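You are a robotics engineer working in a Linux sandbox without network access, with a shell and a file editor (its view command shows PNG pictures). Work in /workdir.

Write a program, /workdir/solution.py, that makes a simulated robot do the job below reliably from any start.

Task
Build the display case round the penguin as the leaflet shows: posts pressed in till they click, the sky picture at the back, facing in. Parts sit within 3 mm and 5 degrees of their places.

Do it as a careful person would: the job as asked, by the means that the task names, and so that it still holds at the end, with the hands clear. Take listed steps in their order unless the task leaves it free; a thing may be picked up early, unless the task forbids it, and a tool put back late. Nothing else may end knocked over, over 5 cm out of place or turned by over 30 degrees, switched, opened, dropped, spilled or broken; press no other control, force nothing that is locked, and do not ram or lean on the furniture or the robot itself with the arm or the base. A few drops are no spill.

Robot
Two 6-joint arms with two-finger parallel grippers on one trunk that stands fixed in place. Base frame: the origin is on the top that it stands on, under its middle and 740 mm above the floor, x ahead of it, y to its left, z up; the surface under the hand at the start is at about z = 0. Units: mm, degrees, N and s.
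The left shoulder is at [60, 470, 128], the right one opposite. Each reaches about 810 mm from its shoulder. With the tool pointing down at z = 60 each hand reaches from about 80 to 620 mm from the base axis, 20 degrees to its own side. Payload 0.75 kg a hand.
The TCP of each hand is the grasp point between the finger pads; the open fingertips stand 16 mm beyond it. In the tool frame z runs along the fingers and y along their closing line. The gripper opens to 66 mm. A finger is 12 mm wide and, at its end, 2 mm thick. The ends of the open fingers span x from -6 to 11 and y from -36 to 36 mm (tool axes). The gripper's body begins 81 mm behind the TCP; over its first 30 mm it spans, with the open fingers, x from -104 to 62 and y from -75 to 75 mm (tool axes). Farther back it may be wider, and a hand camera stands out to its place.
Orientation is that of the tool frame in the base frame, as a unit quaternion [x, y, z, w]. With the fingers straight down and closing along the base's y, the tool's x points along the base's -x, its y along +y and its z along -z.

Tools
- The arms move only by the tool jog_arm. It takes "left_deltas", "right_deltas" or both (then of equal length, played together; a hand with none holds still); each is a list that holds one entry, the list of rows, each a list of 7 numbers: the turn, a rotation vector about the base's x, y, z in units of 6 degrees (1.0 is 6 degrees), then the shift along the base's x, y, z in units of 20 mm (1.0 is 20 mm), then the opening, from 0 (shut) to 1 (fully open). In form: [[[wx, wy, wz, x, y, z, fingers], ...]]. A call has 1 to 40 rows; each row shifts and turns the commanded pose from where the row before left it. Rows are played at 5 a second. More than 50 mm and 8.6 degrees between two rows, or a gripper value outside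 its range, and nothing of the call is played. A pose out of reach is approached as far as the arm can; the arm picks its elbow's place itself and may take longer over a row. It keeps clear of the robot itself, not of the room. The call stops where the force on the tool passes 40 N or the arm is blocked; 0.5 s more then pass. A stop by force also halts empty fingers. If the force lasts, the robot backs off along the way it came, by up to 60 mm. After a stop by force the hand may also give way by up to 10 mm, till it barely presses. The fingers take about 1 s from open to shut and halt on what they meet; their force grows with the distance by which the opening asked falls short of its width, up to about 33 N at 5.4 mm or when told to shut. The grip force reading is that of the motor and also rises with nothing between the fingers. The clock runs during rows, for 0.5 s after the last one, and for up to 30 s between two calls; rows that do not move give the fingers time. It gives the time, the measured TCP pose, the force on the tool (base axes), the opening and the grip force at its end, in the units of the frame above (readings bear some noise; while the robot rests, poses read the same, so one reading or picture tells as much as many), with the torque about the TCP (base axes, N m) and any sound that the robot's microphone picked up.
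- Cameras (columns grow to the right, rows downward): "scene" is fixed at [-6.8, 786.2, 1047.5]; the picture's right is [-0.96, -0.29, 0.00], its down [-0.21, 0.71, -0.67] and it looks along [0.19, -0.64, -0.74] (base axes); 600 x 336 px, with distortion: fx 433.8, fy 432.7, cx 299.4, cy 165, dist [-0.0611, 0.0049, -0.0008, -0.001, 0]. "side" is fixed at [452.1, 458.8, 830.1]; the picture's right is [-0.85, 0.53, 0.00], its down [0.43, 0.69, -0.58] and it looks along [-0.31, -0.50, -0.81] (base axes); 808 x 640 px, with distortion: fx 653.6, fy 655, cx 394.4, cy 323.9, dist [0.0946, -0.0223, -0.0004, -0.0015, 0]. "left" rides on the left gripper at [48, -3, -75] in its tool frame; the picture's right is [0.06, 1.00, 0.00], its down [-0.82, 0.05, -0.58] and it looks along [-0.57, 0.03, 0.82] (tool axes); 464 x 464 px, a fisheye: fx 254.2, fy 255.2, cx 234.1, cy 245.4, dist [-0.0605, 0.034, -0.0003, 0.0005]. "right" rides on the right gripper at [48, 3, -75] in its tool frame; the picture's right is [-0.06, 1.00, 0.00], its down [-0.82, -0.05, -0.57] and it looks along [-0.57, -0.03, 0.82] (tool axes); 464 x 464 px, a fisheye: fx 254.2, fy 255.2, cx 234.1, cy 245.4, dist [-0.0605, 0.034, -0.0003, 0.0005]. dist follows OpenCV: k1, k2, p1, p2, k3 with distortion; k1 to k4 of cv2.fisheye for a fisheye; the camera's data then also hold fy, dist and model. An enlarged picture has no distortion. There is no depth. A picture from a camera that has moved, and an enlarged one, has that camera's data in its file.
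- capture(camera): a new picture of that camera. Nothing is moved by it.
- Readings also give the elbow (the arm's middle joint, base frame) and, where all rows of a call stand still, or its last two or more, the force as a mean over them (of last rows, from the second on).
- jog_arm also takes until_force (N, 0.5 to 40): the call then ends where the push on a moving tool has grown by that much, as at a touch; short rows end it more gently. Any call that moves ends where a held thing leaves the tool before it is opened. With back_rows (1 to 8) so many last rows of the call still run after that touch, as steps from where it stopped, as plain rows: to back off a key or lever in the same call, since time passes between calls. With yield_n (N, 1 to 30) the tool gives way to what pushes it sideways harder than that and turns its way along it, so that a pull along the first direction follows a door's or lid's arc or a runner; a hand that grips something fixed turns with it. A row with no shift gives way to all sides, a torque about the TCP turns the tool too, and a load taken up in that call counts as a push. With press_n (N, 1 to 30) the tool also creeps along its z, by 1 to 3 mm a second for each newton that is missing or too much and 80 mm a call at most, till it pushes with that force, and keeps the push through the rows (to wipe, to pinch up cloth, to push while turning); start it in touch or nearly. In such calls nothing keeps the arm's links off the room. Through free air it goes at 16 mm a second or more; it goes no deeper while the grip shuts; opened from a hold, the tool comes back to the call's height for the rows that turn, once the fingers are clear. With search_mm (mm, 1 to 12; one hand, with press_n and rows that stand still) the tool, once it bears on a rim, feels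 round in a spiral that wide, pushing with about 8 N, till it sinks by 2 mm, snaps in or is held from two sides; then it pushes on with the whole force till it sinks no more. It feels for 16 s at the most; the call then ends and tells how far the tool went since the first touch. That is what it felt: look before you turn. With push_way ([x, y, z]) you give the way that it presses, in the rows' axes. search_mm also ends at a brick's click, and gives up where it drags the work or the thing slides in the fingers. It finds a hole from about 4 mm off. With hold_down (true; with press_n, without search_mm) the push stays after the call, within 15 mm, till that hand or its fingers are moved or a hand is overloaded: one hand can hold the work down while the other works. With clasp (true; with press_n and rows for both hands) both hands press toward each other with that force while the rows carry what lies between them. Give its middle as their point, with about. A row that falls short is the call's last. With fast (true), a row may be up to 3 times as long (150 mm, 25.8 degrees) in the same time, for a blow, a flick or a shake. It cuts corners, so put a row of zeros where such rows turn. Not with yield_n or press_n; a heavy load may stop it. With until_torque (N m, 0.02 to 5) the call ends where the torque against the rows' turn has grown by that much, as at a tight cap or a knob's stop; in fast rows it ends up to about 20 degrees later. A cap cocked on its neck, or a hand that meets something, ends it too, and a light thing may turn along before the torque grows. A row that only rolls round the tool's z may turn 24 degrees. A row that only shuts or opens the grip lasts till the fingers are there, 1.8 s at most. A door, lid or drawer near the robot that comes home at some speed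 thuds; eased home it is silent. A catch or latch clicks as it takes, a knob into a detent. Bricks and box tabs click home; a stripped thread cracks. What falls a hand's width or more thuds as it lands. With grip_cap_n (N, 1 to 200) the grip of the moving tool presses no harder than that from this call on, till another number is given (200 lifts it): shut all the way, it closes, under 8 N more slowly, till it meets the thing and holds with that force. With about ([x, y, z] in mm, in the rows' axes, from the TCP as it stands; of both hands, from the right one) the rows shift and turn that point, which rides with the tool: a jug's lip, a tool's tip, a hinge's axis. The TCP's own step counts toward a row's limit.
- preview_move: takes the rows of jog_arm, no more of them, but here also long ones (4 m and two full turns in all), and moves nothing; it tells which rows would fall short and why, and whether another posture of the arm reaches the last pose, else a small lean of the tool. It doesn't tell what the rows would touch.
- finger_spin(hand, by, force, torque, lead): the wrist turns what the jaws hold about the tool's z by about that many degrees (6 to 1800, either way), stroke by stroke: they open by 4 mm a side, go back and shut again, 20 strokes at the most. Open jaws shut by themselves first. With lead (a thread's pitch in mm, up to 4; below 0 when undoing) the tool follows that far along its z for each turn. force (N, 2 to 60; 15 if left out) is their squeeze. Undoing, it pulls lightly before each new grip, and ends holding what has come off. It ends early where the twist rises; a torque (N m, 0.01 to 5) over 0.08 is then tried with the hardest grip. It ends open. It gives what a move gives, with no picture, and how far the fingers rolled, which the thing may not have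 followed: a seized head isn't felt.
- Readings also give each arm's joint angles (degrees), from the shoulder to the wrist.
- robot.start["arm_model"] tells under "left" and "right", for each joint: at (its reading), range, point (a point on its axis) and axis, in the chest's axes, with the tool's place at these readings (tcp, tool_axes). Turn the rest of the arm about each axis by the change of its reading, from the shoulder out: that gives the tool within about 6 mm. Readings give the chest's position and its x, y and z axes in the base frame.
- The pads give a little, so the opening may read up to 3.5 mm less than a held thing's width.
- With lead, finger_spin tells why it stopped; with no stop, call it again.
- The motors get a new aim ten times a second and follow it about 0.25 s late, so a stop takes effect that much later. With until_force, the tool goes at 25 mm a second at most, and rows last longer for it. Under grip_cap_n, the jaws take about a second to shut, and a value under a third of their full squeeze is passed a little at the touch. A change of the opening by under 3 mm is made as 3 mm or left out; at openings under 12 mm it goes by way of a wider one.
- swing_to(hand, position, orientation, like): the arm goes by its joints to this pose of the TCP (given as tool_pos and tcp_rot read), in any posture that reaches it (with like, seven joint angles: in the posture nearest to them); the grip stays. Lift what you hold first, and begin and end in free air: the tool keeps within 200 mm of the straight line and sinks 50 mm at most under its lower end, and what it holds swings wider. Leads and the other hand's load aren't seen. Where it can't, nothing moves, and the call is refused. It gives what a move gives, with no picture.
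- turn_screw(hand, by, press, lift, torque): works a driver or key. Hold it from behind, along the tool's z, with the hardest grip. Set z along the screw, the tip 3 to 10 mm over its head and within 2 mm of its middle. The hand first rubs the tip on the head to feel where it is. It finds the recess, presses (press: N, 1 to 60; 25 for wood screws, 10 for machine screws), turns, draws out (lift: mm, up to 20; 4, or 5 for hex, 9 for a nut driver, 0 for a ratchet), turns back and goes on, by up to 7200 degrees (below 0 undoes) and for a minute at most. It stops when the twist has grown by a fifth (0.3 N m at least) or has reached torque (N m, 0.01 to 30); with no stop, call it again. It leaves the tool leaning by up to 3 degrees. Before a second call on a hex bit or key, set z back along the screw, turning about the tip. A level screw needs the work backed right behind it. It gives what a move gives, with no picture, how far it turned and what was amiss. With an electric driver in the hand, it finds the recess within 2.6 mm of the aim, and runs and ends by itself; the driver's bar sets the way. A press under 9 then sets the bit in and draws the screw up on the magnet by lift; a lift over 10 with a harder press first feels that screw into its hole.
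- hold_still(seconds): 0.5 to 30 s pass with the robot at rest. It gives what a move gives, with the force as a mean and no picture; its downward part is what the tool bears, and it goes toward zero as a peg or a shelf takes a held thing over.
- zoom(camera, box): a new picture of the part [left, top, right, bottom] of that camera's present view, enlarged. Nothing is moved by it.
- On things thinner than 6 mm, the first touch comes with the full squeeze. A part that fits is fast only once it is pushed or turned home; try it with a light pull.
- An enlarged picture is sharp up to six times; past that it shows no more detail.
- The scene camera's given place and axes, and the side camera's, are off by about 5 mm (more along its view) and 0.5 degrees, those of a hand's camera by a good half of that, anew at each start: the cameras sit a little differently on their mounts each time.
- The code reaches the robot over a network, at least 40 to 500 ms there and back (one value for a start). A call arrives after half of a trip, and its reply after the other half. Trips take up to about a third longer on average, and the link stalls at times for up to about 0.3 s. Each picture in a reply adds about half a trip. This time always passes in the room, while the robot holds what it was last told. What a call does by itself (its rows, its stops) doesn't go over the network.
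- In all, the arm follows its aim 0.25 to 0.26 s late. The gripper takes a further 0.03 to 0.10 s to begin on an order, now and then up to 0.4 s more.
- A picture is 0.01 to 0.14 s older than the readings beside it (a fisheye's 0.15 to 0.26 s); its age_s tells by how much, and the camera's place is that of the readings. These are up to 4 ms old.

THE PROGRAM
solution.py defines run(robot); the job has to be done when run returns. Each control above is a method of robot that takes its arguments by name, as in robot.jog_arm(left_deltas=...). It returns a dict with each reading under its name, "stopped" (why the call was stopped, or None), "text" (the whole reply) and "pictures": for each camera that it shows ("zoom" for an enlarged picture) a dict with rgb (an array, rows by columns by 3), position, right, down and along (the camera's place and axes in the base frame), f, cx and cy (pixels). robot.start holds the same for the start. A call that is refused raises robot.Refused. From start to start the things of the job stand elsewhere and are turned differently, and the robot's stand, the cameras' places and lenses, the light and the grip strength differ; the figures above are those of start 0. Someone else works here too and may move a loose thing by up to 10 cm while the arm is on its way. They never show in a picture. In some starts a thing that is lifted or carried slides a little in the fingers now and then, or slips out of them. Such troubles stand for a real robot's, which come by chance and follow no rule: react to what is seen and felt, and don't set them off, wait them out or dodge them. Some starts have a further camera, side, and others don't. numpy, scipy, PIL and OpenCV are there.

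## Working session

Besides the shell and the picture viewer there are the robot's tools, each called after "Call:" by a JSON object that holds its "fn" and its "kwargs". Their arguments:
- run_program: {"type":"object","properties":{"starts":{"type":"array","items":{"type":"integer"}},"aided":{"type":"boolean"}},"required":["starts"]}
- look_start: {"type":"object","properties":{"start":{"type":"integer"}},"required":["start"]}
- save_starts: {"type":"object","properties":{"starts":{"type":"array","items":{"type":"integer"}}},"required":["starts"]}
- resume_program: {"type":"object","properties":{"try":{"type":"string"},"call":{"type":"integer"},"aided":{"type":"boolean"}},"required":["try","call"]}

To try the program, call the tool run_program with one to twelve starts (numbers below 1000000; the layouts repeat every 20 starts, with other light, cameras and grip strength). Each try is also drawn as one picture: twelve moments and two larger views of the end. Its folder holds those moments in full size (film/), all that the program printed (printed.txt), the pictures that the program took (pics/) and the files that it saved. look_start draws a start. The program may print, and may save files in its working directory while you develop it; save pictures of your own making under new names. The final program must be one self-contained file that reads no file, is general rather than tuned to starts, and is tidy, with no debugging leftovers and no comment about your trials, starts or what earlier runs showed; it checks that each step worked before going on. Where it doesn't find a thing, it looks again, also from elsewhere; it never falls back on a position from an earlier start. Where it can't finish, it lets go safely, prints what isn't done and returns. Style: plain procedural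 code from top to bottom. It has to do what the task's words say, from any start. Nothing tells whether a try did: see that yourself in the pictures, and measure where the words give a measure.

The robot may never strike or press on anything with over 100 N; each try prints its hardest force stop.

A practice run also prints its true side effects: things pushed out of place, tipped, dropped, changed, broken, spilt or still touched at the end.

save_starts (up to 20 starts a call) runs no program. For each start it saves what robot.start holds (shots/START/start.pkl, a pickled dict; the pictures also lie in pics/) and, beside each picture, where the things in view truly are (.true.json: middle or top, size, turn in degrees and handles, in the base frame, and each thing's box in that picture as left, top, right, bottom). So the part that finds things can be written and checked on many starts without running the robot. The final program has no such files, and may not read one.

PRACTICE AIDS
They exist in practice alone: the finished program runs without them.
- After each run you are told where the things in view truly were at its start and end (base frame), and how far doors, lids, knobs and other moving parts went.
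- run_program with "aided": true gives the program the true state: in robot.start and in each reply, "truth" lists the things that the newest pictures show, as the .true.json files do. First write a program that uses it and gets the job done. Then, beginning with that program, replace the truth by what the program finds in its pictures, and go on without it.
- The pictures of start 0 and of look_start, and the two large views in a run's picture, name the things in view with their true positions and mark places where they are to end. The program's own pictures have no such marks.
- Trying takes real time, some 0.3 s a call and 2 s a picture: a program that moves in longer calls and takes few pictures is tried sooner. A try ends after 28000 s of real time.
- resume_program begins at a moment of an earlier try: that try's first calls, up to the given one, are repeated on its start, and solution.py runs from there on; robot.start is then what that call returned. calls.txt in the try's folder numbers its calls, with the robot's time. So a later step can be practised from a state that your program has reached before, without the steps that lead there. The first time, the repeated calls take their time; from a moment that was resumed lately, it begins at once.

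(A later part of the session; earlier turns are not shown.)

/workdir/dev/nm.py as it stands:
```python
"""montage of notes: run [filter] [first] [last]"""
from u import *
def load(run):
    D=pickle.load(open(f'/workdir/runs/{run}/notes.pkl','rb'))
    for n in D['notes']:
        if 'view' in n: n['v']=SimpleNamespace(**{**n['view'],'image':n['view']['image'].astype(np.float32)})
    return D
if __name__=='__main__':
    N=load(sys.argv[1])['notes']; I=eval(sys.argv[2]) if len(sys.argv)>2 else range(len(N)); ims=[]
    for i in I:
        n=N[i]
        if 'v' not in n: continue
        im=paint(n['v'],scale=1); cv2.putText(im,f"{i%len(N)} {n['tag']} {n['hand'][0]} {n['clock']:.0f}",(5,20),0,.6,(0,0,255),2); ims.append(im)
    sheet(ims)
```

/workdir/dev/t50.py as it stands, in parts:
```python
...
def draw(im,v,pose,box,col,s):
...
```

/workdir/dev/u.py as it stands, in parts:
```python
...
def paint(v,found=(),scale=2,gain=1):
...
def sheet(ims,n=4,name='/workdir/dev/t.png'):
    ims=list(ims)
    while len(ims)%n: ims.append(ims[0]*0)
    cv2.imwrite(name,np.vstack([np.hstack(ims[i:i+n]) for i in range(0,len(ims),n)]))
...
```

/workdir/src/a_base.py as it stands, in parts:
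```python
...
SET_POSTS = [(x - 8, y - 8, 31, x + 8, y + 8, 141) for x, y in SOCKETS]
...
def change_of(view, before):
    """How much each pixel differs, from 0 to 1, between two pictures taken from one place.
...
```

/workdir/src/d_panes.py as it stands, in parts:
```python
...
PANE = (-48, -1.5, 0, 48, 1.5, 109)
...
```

Call:
{"fn": "run_program", "kwargs": {"starts": [100,101,107,108,109,112]}}

```text
start 100: the program ran to its end; ended at 969 s after 735 calls; force stops 0; side effects: case pane is still touched; picture: runs/025_start100/film.png
truly, at the start (base frame, mm): sky pane middle [370.0, -215.0, 68.0], turned -90.0 degrees; clear pane middle [310.0, -215.0, 68.0], turned -90.0 degrees; clear pane middle [250.0, -215.0, 68.0], turned -90.0 degrees; clear pane middle [190.0, -215.0, 68.0], turned -90.0 degrees; case lid middle [154.0, 174.0, 22.0], turned 0.0 degrees; grooved corner post middle [355.0, 290.0, 75.0], turned -90.0 degrees; grooved corner post middle [355.0, 235.0, 75.0], turned -90.0 degrees; grooved corner post middle [355.0, 180.0, 75.0], turned -90.0 degrees; grooved corner post middle [355.0, 125.0, 75.0], turned -90.0 degrees; penguin plinth middle [275.0, 0.0, 54.0], turned -90.0 degrees; blue work board middle [295.0, 0.0, 16.0], turned -90.0 degrees; display case leaflet middle [577.0, 21.0, 133.0], turned -92.0 degrees
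truly, at the end (base frame, mm): sky pane middle [325.0, 2.0, 86.0], turned -91.0 degrees; clear pane middle [276.0, -51.0, 195.0], turned -178.0 degrees; clear pane middle [250.0, -215.0, 68.0], turned -90.0 degrees; clear pane middle [285.0, 100.0, 28.0], turned -57.0 degrees; case lid middle [154.0, 174.0, 22.0], turned 0.0 degrees; grooved corner post middle [324.0, -50.0, 83.0], turned -91.0 degrees; grooved corner post middle [220.0, -49.0, 83.0], turned -90.0 degrees; grooved corner post middle [222.0, 55.0, 83.0], turned -90.0 degrees; grooved corner post middle [326.0, 54.0, 83.0], turned -91.0 degrees; penguin plinth middle [273.0, 3.0, 54.0], turned -91.0 degrees; blue work board middle [295.0, 0.0, 16.0], turned -90.0 degrees; display case leaflet middle [577.0, 21.0, 133.0], turned -92.0 degrees
TROUBLE pane does not go in

start 101: the program ran to its end; ended at 220 s after 196 calls; force stops 0; side effects: none; picture: runs/025_start101/film.png
truly, at the start (base frame, mm): sky pane middle [420.0, -165.0, 68.0], turned -90.0 degrees; clear pane middle [360.0, -165.0, 68.0], turned -90.0 degrees; clear pane middle [300.0, -165.0, 68.0], turned -90.0 degrees; clear pane middle [240.0, -165.0, 68.0], turned -90.0 degrees; case lid middle [256.0, 329.0, 22.0], turned -93.0 degrees; grooved corner post middle [405.0, 340.0, 75.0], turned -90.0 degrees; grooved corner post middle [405.0, 285.0, 75.0], turned -90.0 degrees; grooved corner post middle [405.0, 230.0, 75.0], turned -90.0 degrees; grooved corner post middle [405.0, 175.0, 75.0], turned -90.0 degrees; penguin plinth middle [325.0, 50.0, 54.0], turned -90.0 degrees; blue work board middle [345.0, 50.0, 16.0], turned -90.0 degrees; display case leaflet middle [634.0, -27.0, 133.0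], turned -90.0 degrees
truly, at the end (base frame, mm): sky pane middle [420.0, -165.0, 68.0], turned -90.0 degrees; clear pane middle [360.0, -165.0, 68.0], turned -90.0 degrees; clear pane middle [300.0, -165.0, 68.0], turned -90.0 degrees; clear pane middle [240.0, -165.0, 68.0], turned -90.0 degrees; case lid middle [256.0, 329.0, 22.0], turned -93.0 degrees; grooved corner post middle [374.0, -1.0, 83.0], turned -90.0 degrees; grooved corner post middle [270.0, 0.0, 83.0], turned -90.0 degrees; grooved corner post middle [268.0, 207.0, 21.0], turned -92.0 degrees; grooved corner post middle [405.0, 175.0, 75.0], turned -90.0 degrees; penguin plinth middle [323.0, 52.0, 54.0], turned -91.0 degrees; blue work board middle [345.0, 50.0, 16.0], turned -90.0 degrees; display case leaflet middle [634.0, -27.0, 133.0], turned -90.0 degrees
TROUBLE a post does not click

start 107: the program ran to its end; ended at 168 s after 156 calls; force stops 0; side effects: case post is still touched; picture: runs/025_start107/film.png
truly, at the start (base frame, mm): sky pane middle [420.0, -265.0, 68.0], turned -90.0 degrees; clear pane middle [360.0, -265.0, 68.0], turned -90.0 degrees; clear pane middle [300.0, -265.0, 68.0], turned -90.0 degrees; clear pane middle [240.0, -265.0, 68.0], turned -90.0 degrees; case lid middle [263.0, 218.0, 22.0], turned 65.0 degrees; grooved corner post middle [405.0, 240.0, 75.0], turned -90.0 degrees; grooved corner post middle [405.0, 185.0, 75.0], turned -90.0 degrees; grooved corner post middle [405.0, 130.0, 75.0], turned -90.0 degrees; grooved corner post middle [405.0, 75.0, 75.0], turned -90.0 degrees; penguin plinth middle [325.0, -50.0, 54.0], turned -90.0 degrees; blue work board middle [345.0, -50.0, 16.0], turned -90.0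 degrees; display case leaflet middle [628.0, 3.0, 133.0], turned -91.0 degrees
truly, at the end (base frame, mm): sky pane middle [420.0, -265.0, 68.0], turned -90.0 degrees; clear pane middle [360.0, -265.0, 68.0], turned -90.0 degrees; clear pane middle [300.0, -265.0, 68.0], turned -90.0 degrees; clear pane middle [240.0, -265.0, 68.0], turned -90.0 degrees; case lid middle [263.0, 218.0, 22.0], turned 65.0 degrees; grooved corner post middle [376.0, -102.0, 83.0], turned -90.0 degrees; grooved corner post middle [268.0, -96.0, 84.0], turned -91.0 degrees; grooved corner post middle [405.0, 130.0, 75.0], turned -90.0 degrees; grooved corner post middle [405.0, 75.0, 75.0], turned -90.0 degrees; penguin plinth middle [324.0, -49.0, 54.0], turned -91.0 degrees; blue work board middle [345.0, -50.0, 16.0], turned -90.0 degrees; display case leaflet middle [628.0, 3.0, 133.0], turned -91.0 degrees
TROUBLE a post does not go into its socket

start 108: the program ran to its end; ended at 168 s after 162 calls; force stops 0; side effects: case post is still touched; picture: runs/025_start108/film.png
truly, at the start (base frame, mm): sky pane middle [370.0, -165.0, 68.0], turned -90.0 degrees; clear pane middle [310.0, -165.0, 68.0], turned -90.0 degrees; clear pane middle [250.0, -165.0, 68.0], turned -90.0 degrees; clear pane middle [190.0, -165.0, 68.0], turned -90.0 degrees; case lid middle [228.0, 353.0, 22.0], turned 89.0 degrees; grooved corner post middle [355.0, 340.0, 75.0], turned -90.0 degrees; grooved corner post middle [355.0, 285.0, 75.0], turned -90.0 degrees; grooved corner post middle [355.0, 230.0, 75.0], turned -90.0 degrees; grooved corner post middle [355.0, 175.0, 75.0], turned -90.0 degrees; penguin plinth middle [275.0, 50.0, 54.0], turned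 -90.0 degrees; blue work board middle [295.0, 50.0, 16.0], turned -90.0 degrees; display case leaflet middle [576.0, 70.0, 133.0], turned -89.0 degrees; clay doughnut middle [240.0, 630.0, 9.0], turned 90.0 degrees
truly, at the end (base frame, mm): sky pane middle [370.0, -165.0, 68.0], turned -90.0 degrees; clear pane middle [310.0, -165.0, 68.0], turned -90.0 degrees; clear pane middle [250.0, -165.0, 68.0], turned -90.0 degrees; clear pane middle [190.0, -165.0, 68.0], turned -90.0 degrees; case lid middle [228.0, 353.0, 22.0], turned 89.0 degrees; grooved corner post middle [323.0, 0.0, 83.0], turned -90.0 degrees; grooved corner post middle [216.0, 13.0, 89.0], turned -91.0 degrees; grooved corner post middle [355.0, 230.0, 75.0], turned -90.0 degrees; grooved corner post middle [355.0, 175.0, 75.0], turned -90.0 degrees; penguin plinth middle [272.0, 53.0, 54.0], turned -91.0 degrees; blue work board middle [295.0, 50.0, 16.0], turned -90.0 degrees; display case leaflet middle [576.0, 70.0, 133.0], turned -89.0 degrees
TROUBLE a post does not go into its socket

start 109: the program ran to its end; ended at 293 s after 257 calls; force stops 0; side effects: none; picture: runs/025_start109/film.png
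truly, at the start (base frame, mm): sky pane middle [370.0, -215.0, 68.0], turned -90.0 degrees; clear pane middle [310.0, -215.0, 68.0], turned -90.0 degrees; clear pane middle [250.0, -215.0, 68.0], turned -90.0 degrees; clear pane middle [190.0, -215.0, 68.0], turned -90.0 degrees; case lid middle [137.0, 234.0, 21.0], turned 140.0 degrees; grooved corner post middle [355.0, 290.0, 75.0], turned -90.0 degrees; grooved corner post middle [355.0, 235.0, 75.0], turned -90.0 degrees; grooved corner post middle [355.0, 180.0, 75.0], turned -90.0 degrees; grooved corner post middle [355.0, 125.0, 75.0], turned -90.0 degrees; penguin plinth middle [275.0, 0.0, 54.0], turned -90.0 degrees; blue work board middle [295.0, 0.0, 16.0], turned -90.0 degrees; display case leaflet middle [571.0, 7.0, 133.0], turned -89.0 degrees
truly, at the end (base frame, mm): sky pane middle [370.0, -215.0, 68.0], turned -90.0 degrees; clear pane middle [310.0, -215.0, 68.0], turned -90.0 degrees; clear pane middle [250.0, -215.0, 68.0], turned -90.0 degrees; clear pane middle [190.0, -215.0, 68.0], turned -90.0 degrees; case lid middle [137.0, 234.0, 21.0], turned 140.0 degrees; grooved corner post middle [325.0, -50.0, 83.0], turned -90.0 degrees; grooved corner post middle [221.0, -49.0, 83.0], turned -91.0 degrees; grooved corner post middle [217.0, 39.0, 97.0], turned -92.0 degrees; grooved corner post middle [355.0, 125.0, 75.0], turned -90.0 degrees; penguin plinth middle [274.0, 2.0, 54.0], turned -91.0 degrees; blue work board middle [295.0, 0.0, 16.0], turned -90.0 degrees; display case leaflet middle [571.0, 7.0, 133.0], turned -89.0 degrees
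TROUBLE a post does not click

start 112: the program ran to its end; ended at 175 s after 139 calls; force stops 1, the hardest at 44 N; side effects: case post is still touched; picture: runs/025_start112/film.png
truly, at the start (base frame, mm): sky pane middle [370.0, -265.0, 68.0], turned -90.0 degrees; clear pane middle [310.0, -265.0, 68.0], turned -90.0 degrees; clear pane middle [250.0, -265.0, 68.0], turned -90.0 degrees; clear pane middle [190.0, -265.0, 68.0], turned -90.0 degrees; case lid middle [229.0, 256.0, 22.0], turned -1.0 degrees; grooved corner post middle [355.0, 240.0, 75.0], turned -90.0 degrees; grooved corner post middle [355.0, 185.0, 75.0], turned -90.0 degrees; grooved corner post middle [355.0, 130.0, 75.0], turned -90.0 degrees; grooved corner post middle [355.0, 75.0, 75.0], turned -90.0 degrees; penguin plinth middle [275.0, -50.0, 54.0], turned -90.0 degrees; blue work board middle [295.0, -50.0, 16.0], turned -90.0 degrees; display case leaflet middle [582.0, -56.0, 133.0], turned -89.0 degrees
truly, at the end (base frame, mm): sky pane middle [370.0, -265.0, 68.0], turned -90.0 degrees; clear pane middle [310.0, -265.0, 68.0], turned -90.0 degrees; clear pane middle [250.0, -265.0, 68.0], turned -90.0 degrees; clear pane middle [190.0, -265.0, 68.0], turned -90.0 degrees; case lid middle [229.0, 256.0, 22.0], turned -1.0 degrees; grooved corner post middle [327.0, -100.0, 83.0], turned -89.0 degrees; grooved corner post middle [222.0, -88.0, 97.0], turned -90.0 degrees; grooved corner post middle [355.0, 130.0, 75.0], turned -90.0 degrees; grooved corner post middle [355.0, 75.0, 75.0], turned -90.0 degrees; penguin plinth middle [275.0, -48.0, 54.0], turned -90.0 degrees; blue work board middle [295.0, -50.0, 16.0], turned -90.0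 degrees; display case leaflet middle [582.0, -56.0, 133.0], turned -89.0 degrees
TROUBLE the left hand was stopped: stopped in row 2 (left hand): the force on the tool passed its limit at 44 N (the readings are from after the stop); the commanded pose is now the measured one
```

```bash
cd /workdir; ls runs | tail -8; for s in 101 107 108 109 112; do echo "== $s"; grep -E "POST|slid|post |clicked|TROUBLE|!!" runs/025_start$s/say.txt | sed 's/  */ /g; s/doubt \[[^]]*\]//' | cut -c1-110; done
```

```text
023_start15
024_start15
025_start100
025_start101
025_start107
025_start108
025_start109
025_start112
== 101
 5 12 n1 POST 0
 28 39 n7 slid45 [ 0. 0. 0. -0.02 -2. -3. ]
 33 41 n11 slid [-2. -0. -0.11 -0.03 -0.58 3.57]
 33 41 n11 post [-0.12 -0.75 -0.04 0.62 2.28 3.1 ]  e 93 0.95
 57 66 n12 !! left snap None
 58 67 n12 clicked True attempt 0
 60 72 n12 POST 1
 83 100 n18 slid45 [ 0. 0. -0. 0.01 -3. -2. ]
 88 102 n22 slid [-0. -0. 0. 0.03 2. 1. ]
 88 102 n22 post [-0.36 -0.66 -0.48 0.09 3.33 2.66]  e 105 0.94
 110 125 n23 !! left snap None
 111 126 n23 clicked True attempt 0
 113 131 n23 POST 2
 136 159 n29 slid45 [ -4.99 0.07 -0.27 -0.31 -15.67 4.42]
 141 161 n33 slid [ -2. 0.05 -0.09 -0.25 -8.39 -10.28]
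 141 161 n33 post [ 0.16 1.01 -0.22 -1.02 -4.56 -13.27]  e 26 0.23
 158 179 n34 clicked False attempt 0
 196 220 n37 TROUBLE a post does not click
== 107
 5 12 n1 POST 0
 27 39 n7 slid45 [-1. 0. -0.05 -0.02 -4.77 0.23]
 32 40 n11 slid [-2.99 0.03 -0.18 -0.06 -0.32 3.94]
 32 40 n11 post [ 0.78 -0.74 -0.11 1.47 5.03 -0.33]  e 91 0.93
 54 64 n12 !! left snap None
 55 66 n12 clicked True attempt 0
 57 70 n12 POST 1
 79 98 n18 slid45 [ 2. -0.01 0.11 0.02 -2.45 -1.4 ]
 84 99 n22 slid [-0. 0. -0. 0.05 2.99 6. ]
 84 99 n22 post [-0.77 -0.09 -0.53 -0.41 3.66 -0.97]  e 97 0.87
 100 116 n24 slid45 [ -3.99 -0.02 -0.23 0. -12.17 5.13]
 105 119 n28 slid [1. 0. 0.06 0.01 2.74 5.68]
 105 119 n28 post [ 3.53 -0.78 -0.34 -0.08 9.86 8.15]  e 86 0.77
 118 133 n30 slid45 [-4. -0.06 -0.16 0.08 -9.29 6.21]
 123 135 n34 slid [-0. -0. -0. -0.02 3. 6. ]
 123 135 n34 post [ 1.3 -0.07 0.03 -0.37 7.05 3.72]  e 82 0.73
 137 150 n36 slid45 [5. 0.03 0.17 0.02 1.19 2.25]
 142 152 n40 slid [1. 0. 0.04 0.01 2.36 4.68]
 142 152 n40 post [ 2.04 0.78 -0.3 -1.14 6.03 0.89]  e 80 0.71
 156 168 n41 TROUBLE a post does not go into its socket
== 108
 5 12 n1 POST 0
 28 39 n7 slid45 [-0. 0. -0. -0.01 -2. -2. ]
 33 40 n11 slid [-3.99 0.05 -0.22 -0.1 -3.13 3.18]
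 33 40 n11 post [-0.52 -0.44 -0.19 0.75 1.29 1.98]  e 90 0.92
 53 61 n12 !! left snap None
 54 62 n12 clicked True attempt 0
 56 67 n12 POST 1
 79 95 n18 slid45 [-1. 0. -0.06 -0.04 -8.74 2.23]
 84 97 n22 slid [ -6.99 0.02 -0.36 -0.2 -11.89 3.15]
 84 97 n22 post [-4.95 -0.26 -0.42 0.12 -8.44 3.67]  e 30 0.27
 97 110 n24 slid45 [2. 0.03 0.12 0. 2.41 0.4 ]
 102 112 n28 slid [-2.99 -0. -0.18 -0.06 -6.01 0.18]
 102 112 n28 post [ 2.56 0.06 -1.08 -0.07 5.28 -0.04]  e 52 0.46
 113 124 n30 slid45 [-1. -0.03 -0.06 0.1 -3.66 -2.65]
 118 126 n34 slid [-4.99 -0.1 -0.28 0.05 -8.51 2.25]
 118 126 n34 post [ 2.98 -0.63 -0.22 0.86 7.37 -1.48]  e 81 0.72
 139 147 n36 slid45 [-2. -0.09 -0.08 0.34 -8.44 0.72]
 144 149 n40 slid [ 0. 0. 0. 0. -0. -0.]
 144 149 n40 post [ 0.76 -0.34 -0.34 0.22 3.53 0.42]  e 67 0.60
 162 168 n41 TROUBLE a post does not go into its socket
== 109
 5 12 n1 POST 0
 28 41 n7 slid45 [-0. 0. -0. -0.01 -3. -2. ]
 33 43 n11 slid [-2. 0.02 -0.11 -0.03 0.4 1.6 ]
 33 43 n11 post [-0.04 -0.32 -0.14 0.59 3.25 2.6 ]  e 92 0.94
 57 70 n12 !! left snap None
 58 71 n12 clicked True attempt 0
 60 76 n12 POST 1
 83 105 n18 slid45 [-0. -0. 0. -0.01 -3.99 -2. ]
 88 107 n22 slid [-1. 0. -0.06 -0.03 -2.79 -0.7 ]
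 88 107 n22 post [-0.13 -0.55 -1.09 0.22 1.17 -0.88]  e 71 0.63
 115 137 n23 !! left snap None
 116 139 n23 clicked True attempt 0
 118 144 n23 POST 2
 140 172 n29 slid45 [-0. 0. -0. 0.01 1. -3. ]
 145 173 n33 slid [ 0. 0. -0. -0. 0. 1.]
 145 173 n33 post [-0.95 -0.17 -0. 0.72 -1.92 1.22]  e 55 0.49
 159 190 n35 slid45 [ 2. -0.01 0.12 0.03 3.64 -1.35]
 164 192 n39 slid [ 0. 0. -0. -0. -1. 5.]
 164 192 n39 post [-1.98 -0.11 -0.05 0.22 -5.28 0.06]  e 53 0.47
 179 209 n41 slid45 [ -3.99 0.04 -0.23 -0.17 -10.31 3.24]
 184 211 n45 slid [ 9.98 -0.07 0.68 0.26 26.24 0.79]
 184 211 n45 post [ 6.01 -0.43 0.81 0.78 18.99 -0.05]  e 33 0.31
 198 227 n47 slid45 [-0. 0. -0. 0.06 5.99 4. ]
 203 230 n51 slid [ -5.99 0.16 -0.31 -0.53 -18.37 -17.23]
 203 230 n51 post [ -4.27 -0.26 -0.11 0.6 -16.61 -19.07]  e 43 0.38
 219 250 n52 clicked False attempt 3
 257 293 n55 TROUBLE a post does not click
== 112
 5 12 n1 POST 0
 28 43 n7 slid45 [-2. 0.02 -0.09 -0.05 -2.47 -2.51]
 33 45 n11 slid [-2. 0.01 -0.09 -0.02 -0.58 4.44]
 33 45 n11 post [ 1. -0.14 -0.18 -0.37 1.77 2.62]  e 91 0.93
 55 71 n12 !! left snap None
 56 73 n12 clicked True attempt 0
 58 78 n12 POST 1
 81 109 n18 slid45 [ 1. -0. 0.07 -0. -5.2 0.82]
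 86 111 n22 slid [ -5.99 0.02 -0.4 -0.21 -12.43 -4.53]
 86 111 n22 post [ -4.97 0.74 -0.62 -0.27 -10.36 -6.21]  e 38 0.34
 110 141 n23 clicked False attempt 0
 139 175 n26 !! left None stopped in row 2 (left hand): the force on the tool passed its limit at 44 N (the re
 139 175 n26 TROUBLE the left hand was stopped: stopped in row 2 (left hand): the force on the tool passed its
```

```bash
cd /workdir/dev; cat > t51.py <<'EOF'
from t50 import *
ims=[]
for run,i in (('025_start108',22),('025_start109',33),('025_start101',33)):
    N=load(run)['notes']
    print([ (k,N[k]['tag'],N[k]['hand'][0]) for k in range(i-9,i+2)])
    before=N[i-8]['v']; wide=N[i-3]['v']; close=N[i-2]['v']; own=N[i]['v']
    ch=change_of(wide,before)
    post=N[i+1]['result']['pose']
    ims.append(paint(wide,scale=1)); ims.append(np.dstack([(ch*255).astype(np.uint8)]*3))
    for v in (close,own):
        im=paint(v,scale=1); draw(im,v,post,(-8,-8,0,8,8,124),(255,0,255),1); ims.append(im)
sheet(ims)
EOF
python3 t51.py
```

```text
[(13, 'look', 'l'), (14, 'look', 'l'), (15, 'look', 'r'), (16, 'look', 'r'), (17, 'look', 'l'), (18, 'look', 'r'), (19, 'look', 'r'), (20, 'look', 'r'), (21, 'look', 'l'), (22, 'look', 'l'), (23, 'post', 'l')]
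[(24, 'look', 'l'), (25, 'look', 'l'), (26, 'look', 'r'), (27, 'look', 'r'), (28, 'look', 'l'), (29, 'look', 'r'), (30, 'look', 'r'), (31, 'look', 'r'), (32, 'look', 'l'), (33, 'look', 'l'), (34, 'post', 'l')]
[(24, 'look', 'l'), (25, 'look', 'l'), (26, 'look', 'r'), (27, 'look', 'r'), (28, 'look', 'l'), (29, 'look', 'r'), (30, 'look', 'r'), (31, 'look', 'r'), (32, 'look', 'l'), (33, 'look', 'l'), (34, 'post', 'l')]
```

View /workdir/dev/t.png

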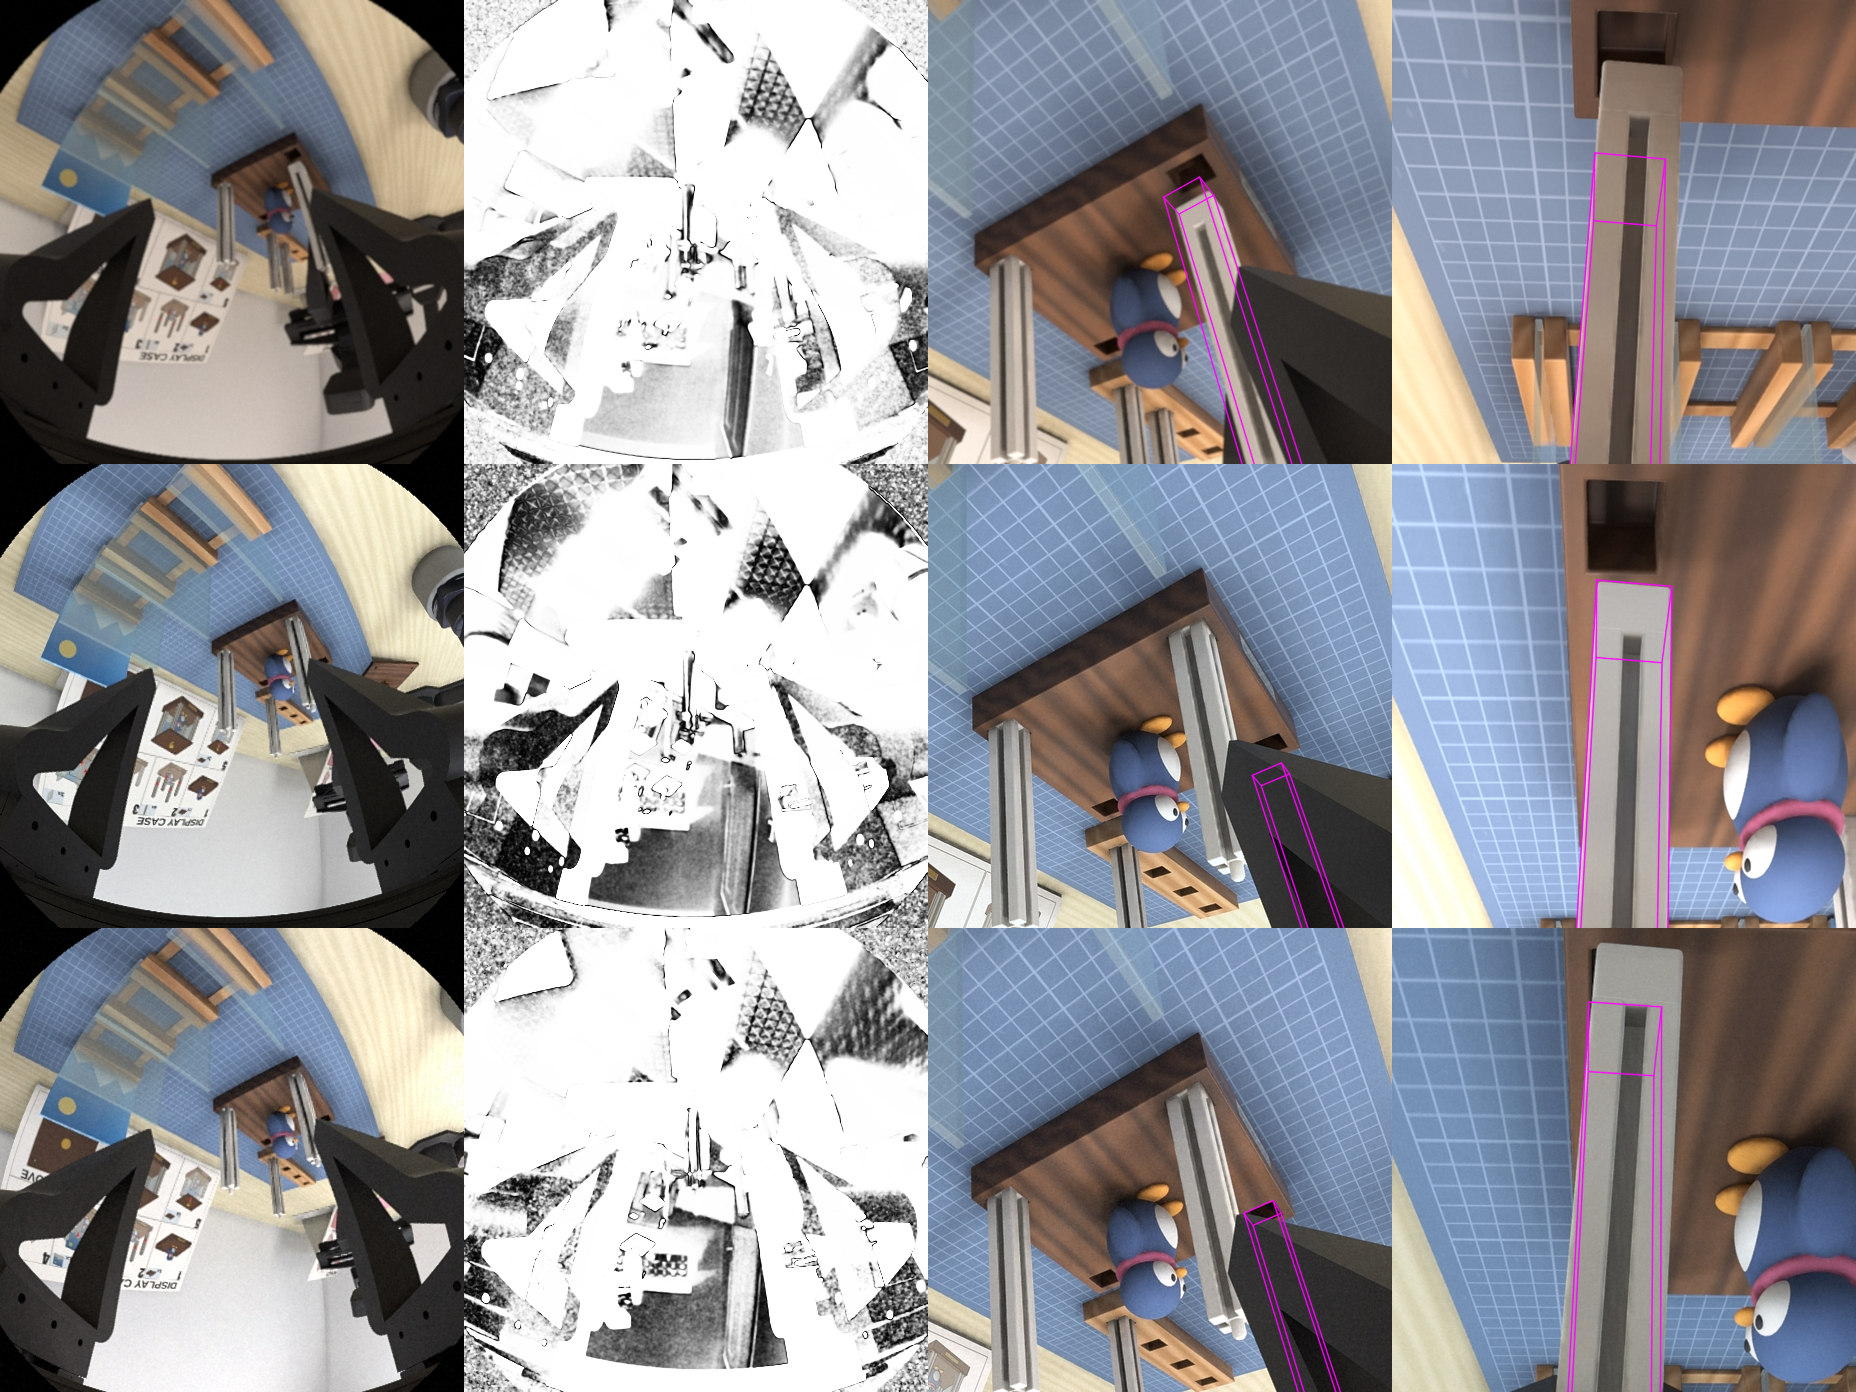

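```bash
cd /workdir; grep -E "PANE|slid|pane |posts |peck|NOT|seated|taken|TROUBLE|!!" runs/025_start100/say.txt | sed 's/  */ /g; s/doubt \[[^]]*\]//; s/\] \[[^]]*\]/]/' | cut -c1-110 | awk '/PANE/{p=1} p' | head -75
```

```text
 239 340 n53 PANE back right [ 0. 0. 90.1]
 258 366 n55 taken r -0.3 0.4 0.1 | -0.9 -0.5 -0.6 F -0.2 -1.0 3.0 w 1.7 33.5
 268 378 n62 posts [ 0. -0. -0.08 -0.15 0.14 -0. ]  e 62 0.87
 268 378 n62 slid [-0. 1. 0.01 -1.41 -0. -1.99]
 268 378 n62 pane [ 0.32 0.16 0.17 -0.81 1.58 -0.02] 62 0.98
 278 388 n67 posts [ 0. -0. -0.06 -0.03 0.15 -0. ]  e 64 0.89
 278 388 n67 slid [ 0. -0. 0. 0.13 -0. -2. ]
 278 388 n67 pane [-0. -0.04 -0.04 0.45 -0.15 0.29] 72 0.99
 316 440 n68 seated r 0.5 -0.2 -0.4 | 1.8 0.1 2.2 F 4.0 2.3 5.7 w 1.7
 322 448 n71 PANE left left [ 0. 0. 103.6]
 341 479 n73 taken l 0.1 -0.2 0.0 | -0.1 -1.0 -0.5 F -1.5 3.8 1.8 w 1.7 33.2
 353 498 n79 posts [-0. 0. -0.33 -0.37 0.11 0. ]  e 64 0.83
 353 498 n79 slid [-0. 1. 0. 2.1 -0.04 1.36]
 353 498 n79 pane [-0.32 0.33 0.22 2.47 0.29 1.39] 63 0.97
 370 517 n84 posts [-0. 0. -0.08 -0.07 0. 0. ]  e 65 0.83
 370 517 n84 slid [ 0. -0. -0. -1. 0. -0.07]
 370 517 n84 pane [ 0.06 0.45 1.17 -1.16 -1.25 -0.01] 77 0.94
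 382 535 n85 peck
 389 544 n85 peck
 400 559 n85 peck
 402 561 n85 NOT IN
 409 564 n91 posts [-0. -0. 0.03 0.14 -0.04 0. ]  e 66 0.84
 409 564 n91 slid [-0. 0. -0. -1.06 0.03 0.93]
 409 564 n91 pane [-0.18 1.13 0.34 -1.33 -0.52 1.48] 55 0.96
 423 580 n96 posts [-0. 0. 0.06 -0.01 -0.09 0. ]  e 65 0.83
 423 580 n96 slid [-0.09 -3. -0.04 0.53 -0. -4.08]
 423 580 n96 pane [ 2.42 -2.23 1.94 0.17 -0.78 -3.21] 53 0.65
 435 598 n97 peck
 445 611 n97 peck
 457 626 n97 peck
 459 629 n97 NOT IN
 466 632 n103 posts [-0. 0. -0.03 0.04 0.06 0. ]  e 66 0.82
 466 632 n103 slid [ 0.19 2.99 -0.1 -2.62 0.15 3.41]
 466 632 n103 pane [-1.74 3.41 -1.99 -1.8 1.35 3.55] 54 0.96
 481 649 n108 posts [-0. 0. -0.02 -0.04 -0.03 0. ]  e 65 0.82
 481 649 n108 slid [-0.12 -4. -0. 1.27 -0.03 -4.01]
 481 649 n108 pane [ 2.62 -2.88 1.54 0.69 0.13 -4.3 ] 46 0.57
 497 673 n109 seated l -1.6 -1.1 1.1 | 11.9 0.5 97.6 F 1.1 -1.2 -0.8 w 1.7
 503 681 n112 PANE right right [ 0. 0. 90.1]
 524 714 n114 taken r -0.1 0.1 -0.2 | -0.1 0.0 -1.3 F 1.4 -0.9 4.1 w 1.7 33.8
 534 726 n121 posts [-0. 0. 1.22 -0.07 -0.02 -0. ]  e 64 0.84
 534 726 n121 slid [ 0. 1. 0. 0.57 -0. -1.86]
 534 726 n121 pane [ 0.24 0.46 -0.51 0.49 0.32 -1.41] 66 0.99
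 543 735 n126 posts [-0. 0. 0.03 -0.03 -0.02 -0. ]  e 66 0.85
 543 735 n126 slid [-0. -0. 0. 0. 0. 0.]
 543 735 n126 pane [-0.05 -0.06 -0.09 -0.36 0.27 0.77] 76 0.99
 558 758 n127 peck
 568 770 n127 peck
 574 778 n127 peck
 576 781 n127 NOT IN
 583 784 n133 posts [-0. 0. -0.02 0.02 0.08 -0. ]  e 66 0.84
 583 784 n133 slid [-0.02 3. -0. -3.68 -0.03 0.16]
 583 784 n133 pane [ 0.24 2.76 -0.68 -2.75 0.48 0.5 ] 49 1.0
 593 795 n138 posts [-0. -0. 0.01 0.01 -0.09 -0. ]  e 66 0.85
 593 795 n138 slid [-0. -0. -0. -1. -0.02 -0.08]
 593 795 n138 pane [ 0.32 0.16 -0.2 -1.09 0.96 0.57] 70 0.91
 606 815 n139 peck
 613 824 n139 peck
 620 832 n139 peck
 622 835 n139 NOT IN
 629 838 n145 posts [-0. 0. 0.06 0.01 -0.04 -0. ]  e 66 0.84
 629 838 n145 slid [-0.02 1. -0.01 -0.54 -0.01 0.05]
 629 838 n145 pane [ 0.12 1.12 -0.39 -0.67 0.23 -0.03] 51 1.0
 643 854 n150 posts [-0. 0. -0.05 0. 0.11 -0. ]  e 64 0.83
 643 854 n150 slid [-0. 0. -0. -1. -0.03 -0.08]
 643 854 n150 pane [ 0.34 -0.09 -0.14 -0.9 0.3 0. ] 54 0.93
 655 872 n151 peck
 661 880 n151 peck
 668 889 n151 peck
 670 892 n151 NOT IN
 677 895 n157 posts [-0. 0. -0.02 -0. 0.03 -0. ]  e 66 0.84
 677 895 n157 slid [-0.06 2. -0.04 -2.08 -0.06 0.07]
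 677 895 n157 pane [ 0. 2.25 -0.17 -1.71 -0.11 0.98] 53 1.0
 689 908 n162 posts [ 0. 0. 0.02 0. -0.03 0. ]  e 64 0.83
 689 908 n162 slid [-0. -0. -0. -0.92 -0.03 -1.07]
```

```bash
cd /workdir; dev/sv 025_start100 353 392 g | cut -c1-90; echo; dev/sv 025_start100 543 576 g | cut -c1-90
```

```text
 353 498 n79 posts [-0. 0. -0.33 -0.37 0.11 0. ] doubt [0.01 0.01 0.15 0.05 0.13 0.01] e 6
 353 498 n79 slid [-0. 1. 0. 2.1 -0.04 1.36]
 353 498 n79 pane [-0.32 0.33 0.22 2.47 0.29 1.39] [0.13 0.1 0.1 0.08 0.06 0.05] 63 0.97
 354 502 n80 l -2.1 1.0 -0.3 | 1.2 3.3 31.7 F -1.3 2.4 -0.9 3.7
 355 503 n80 l -0.9 0.9 -0.2 | 0.1 2.6 27.4 F -0.4 4.7 -2.2 2.4
 356 504 n80 l -0.4 0.5 -0.3 | 0.1 1.4 24.6 F -0.5 5.9 -1.9 2.6
 357 506 n80 l -0.7 0.4 -0.1 | 0.1 0.7 24.6 F -0.2 1.6 0.1 5.5
 358 507 n80 l -0.5 0.0 -0.4 | 1.1 -0.9 23.5 F 0.8 -0.6 1.3 7.4
 359 508 n80 l -0.4 0.1 -0.4 | 0.4 -1.0 20.5 F 0.4 0.0 0.3 7.4
 360 509 n80 l -0.4 0.1 -0.2 | -0.0 -0.1 17.5 F 0.4 -1.6 1.9 7.4
 361 511 n80 l -0.2 0.3 -0.1 | -0.4 0.6 13.7 F 0.6 -1.3 1.9 6.7
 362 512 n80 l -0.2 -0.1 -0.1 | 0.3 0.9 11.3 F 0.4 -1.3 2.1 7.3
 363 513 n80 l -0.2 -0.1 0.1 | 0.2 0.9 8.6 F 0.3 -0.2 1.6 7.6
 364 515 n80 l -0.2 -0.1 0.0 | 0.3 0.0 5.4 F -0.5 -1.5 0.7 7.3
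 365 516 n80 l -0.2 -0.1 -0.1 | 0.4 -0.7 2.5 F 1.0 -0.7 2.2 6.8
 366 517 n80 l -0.0 -0.1 -0.0 | -0.3 0.2 0.1 F 0.9 -2.6 1.9 5.6
 370 517 n84 posts [-0. 0. -0.08 -0.07 0. 0. ] doubt [0.01 0.01 0.15 0.05 0.14 0.01] e 65 
 370 517 n84 slid [ 0. -0. -0. -1. 0. -0.07]
 370 517 n84 pane [ 0.06 0.45 1.17 -1.16 -1.25 -0.01] [0.15 0.09 0.13 0.08 0.1 0.07] 77 0.
 371 521 n85 l 0.3 0.4 0.8 | -1.2 -1.0 11.8 F 0.8 -4.9 0.8 0.1
 372 522 n85 l 0.4 0.4 0.3 | -1.4 -1.8 7.6 F 0.3 -6.8 0.6 0
 373 524 n85 l 0.4 0.4 0.2 | -1.6 -0.8 5.8 F 1.1 -6.7 1.5 0
 374 525 n85 l 0.3 0.4 0.3 | -0.8 0.4 4.1 F 0.2 -5.8 0.3 0
 375 526 n85 l 0.2 0.4 0.2 | -0.9 0.1 3.9 F 0.6 -5.3 1.3 1.4
 376 528 n85 l 0.0 0.2 0.2 | -0.3 0.0 2.3 F 0.2 -1.0 1.5 1.3
 377 529 n85 l 0.1 0.2 0.1 | 0.1 0.1 1.3 F -0.8 -1.8 1.4 1.6
 378 530 n85 l 0.1 0.2 0.1 | 0.1 0.2 0.3 F -0.3 -1.3 2.4 1.8
 379 532 n85 l 0.1 0.3 0.2 | -0.9 0.1 6.2 F -0.1 -0.6 0.8 0
 380 533 n85 l 0.1 0.3 0.2 | -0.8 -0.0 5.5 F -1.0 -0.1 1.5 0.9
 381 534 n85 l -0.1 0.1 -0.1 | -0.2 -0.5 5.4 F -0.9 -1.5 5.8 2.3
 382 535 n85 l -0.0 -0.0 -0.2 | 0.5 -0.8 5.0 F -0.3 -0.9 7.0 3.6
 382 535 n85 peck
 385 539 n85 l 0.1 -0.1 -0.3 | 0.3 -0.3 5.4 F -0.7 0.9 -1.7 2.0
 386 541 n85 l 0.2 -0.0 -0.4 | 0.2 -0.1 5.5 F 0.4 0.7 0.2 3.7
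 387 542 n85 l 0.1 -0.0 -0.4 | 0.2 -0.2 5.3 F -0.9 -0.6 1.4 5.1
 388 543 n85 l 0.1 -0.2 -0.4 | 0.4 -0.4 4.8 F -0.8 -1.4 4.3 6.2
 389 544 n85 l -0.1 -0.5 -0.4 | 1.4 -0.8 4.6 F -0.7 -0.8 6.0 7.5
 389 544 n85 peck
 392 548 n85 l -0.3 -0.5 -0.5 | 1.3 -0.7 7.1 F 0.6 -4.1 -0.2 2.6

 543 735 n126 posts [-0. 0. 0.03 -0.03 -0.02 -0. ] doubt [0.01 0.01 0.13 0.05 0.13 0.01] e
 543 735 n126 slid [-0. -0. 0. 0. 0. 0.]
 543 735 n126 pane [-0.05 -0.06 -0.09 -0.36 0.27 0.77] [0.15 0.09 0.13 0.08 0.11 0.08] 76 
 544 739 n127 r -0.4 -0.2 -0.2 | 2.1 -0.8 13.3 F 1.8 7.3 1.6 0.4
 545 741 n127 r -0.3 -0.2 -0.3 | 1.8 -1.2 12.3 F 1.2 7.1 1.2 0.9
 546 742 n127 r -0.3 -0.2 -0.2 | 1.2 -0.6 10.9 F 0.9 6.5 1.0 1.1
 547 743 n127 r -0.2 -0.2 -0.2 | -0.0 -0.2 9.4 F 1.4 5.6 1.9 1.2
 548 745 n127 r -0.2 -0.2 -0.2 | 0.0 -0.0 9.1 F 2.0 5.7 1.1 2.5
 549 746 n127 r -0.2 -0.3 -0.2 | -0.4 -0.4 6.4 F 2.4 5.5 1.4 1.5
 550 747 n127 r -0.0 -0.3 -0.3 | -0.4 -0.1 6.0 F 1.8 5.9 1.0 2.7
 551 748 n127 r -0.1 -0.3 -0.3 | -0.4 -0.5 3.8 F 0.7 6.1 1.9 2.0
 552 750 n127 r 0.1 -0.3 -0.1 | -0.3 0.4 3.4 F 0.6 2.7 0.4 3.2
 553 751 n127 r 0.1 -0.3 0.0 | -0.3 1.0 2.5 F 0.9 4.9 1.7 3.8
 554 752 n127 r 0.1 -0.3 0.0 | -0.4 1.1 2.0 F 1.5 5.9 0.8 4.5
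 555 754 n127 r 0.2 -0.0 0.2 | -0.8 0.8 -0.3 F 1.3 6.8 0.3 3.5
 556 755 n127 r 0.2 -0.1 0.3 | -1.4 -0.5 6.4 F 0.9 6.7 0.9 0.6
 557 756 n127 r 0.5 -0.1 0.0 | -1.0 0.0 6.3 F 1.4 1.1 3.1 2.1
 558 758 n127 r 0.6 -0.2 0.1 | -0.7 0.3 6.2 F 0.1 2.2 7.4 3.6
 558 758 n127 peck
 561 761 n127 r 0.5 -0.3 -0.0 | -0.8 -0.5 6.5 F -0.1 -2.0 -1.8 1.9
 562 763 n127 r 0.5 -0.3 -0.0 | -0.8 -0.4 6.5 F 0.0 -0.4 -0.3 3.5
 563 764 n127 r 0.6 -0.3 0.1 | -0.8 -0.2 6.4 F 0.7 -1.0 0.9 5.0
 564 765 n127 r 0.6 -0.3 0.1 | -0.7 -0.2 6.2 F 0.1 -1.8 0.9 6.4
 565 767 n127 r 0.5 -0.3 0.2 | -0.5 -0.2 6.1 F -0.3 -2.2 3.1 8.0
 566 768 n127 r 0.6 -0.3 0.4 | -0.2 0.5 6.1 F -1.4 -2.8 5.1 9.6
 567 769 n127 r 0.3 -0.3 0.6 | 0.9 -0.0 5.1 F -1.2 -2.9 4.8 10.2
 568 770 n127 r 0.3 -0.3 0.6 | 1.0 0.2 5.0 F 0.1 -1.0 6.5 11.7
 568 770 n127 peck
 571 774 n127 r -0.1 -0.4 0.5 | 2.0 -1.0 3.9 F -0.6 -4.5 0.1 1.6
 572 776 n127 r -0.2 -0.3 0.4 | 1.8 -0.8 4.1 F 0.8 -0.8 4.8 3.3
 573 777 n127 r -0.1 -0.4 0.3 | 2.1 -0.5 3.8 F -0.5 -1.8 3.3 4.7
 574 778 n127 r -0.1 -0.4 0.3 | 2.1 -0.4 3.8 F 0.8 0.9 7.0 6.3
 574 778 n127 peck
 576 781 n127 NOT IN
```

```bash
cd /workdir/dev; cat > t52.py <<'EOF'
from t50 import *
ims=[]
N=load('025_start100')['notes']
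for i in (85,127):
    own=N[i-3]['v']; close=N[i-1]['v']; pane=N[i]['result']['pose']; case=N[i]['case']
    for v in (own,close):
        im=paint(v,scale=2,gain=1.3); draw(im,v,pane,PANE,(255,0,255),2)
        for b in SET_POSTS: draw(im,v,case,b,(0,255,255),2)
        ims.append(im)
sheet(ims,2)
EOF
python3 t52.py
```

```text
(no output)
```

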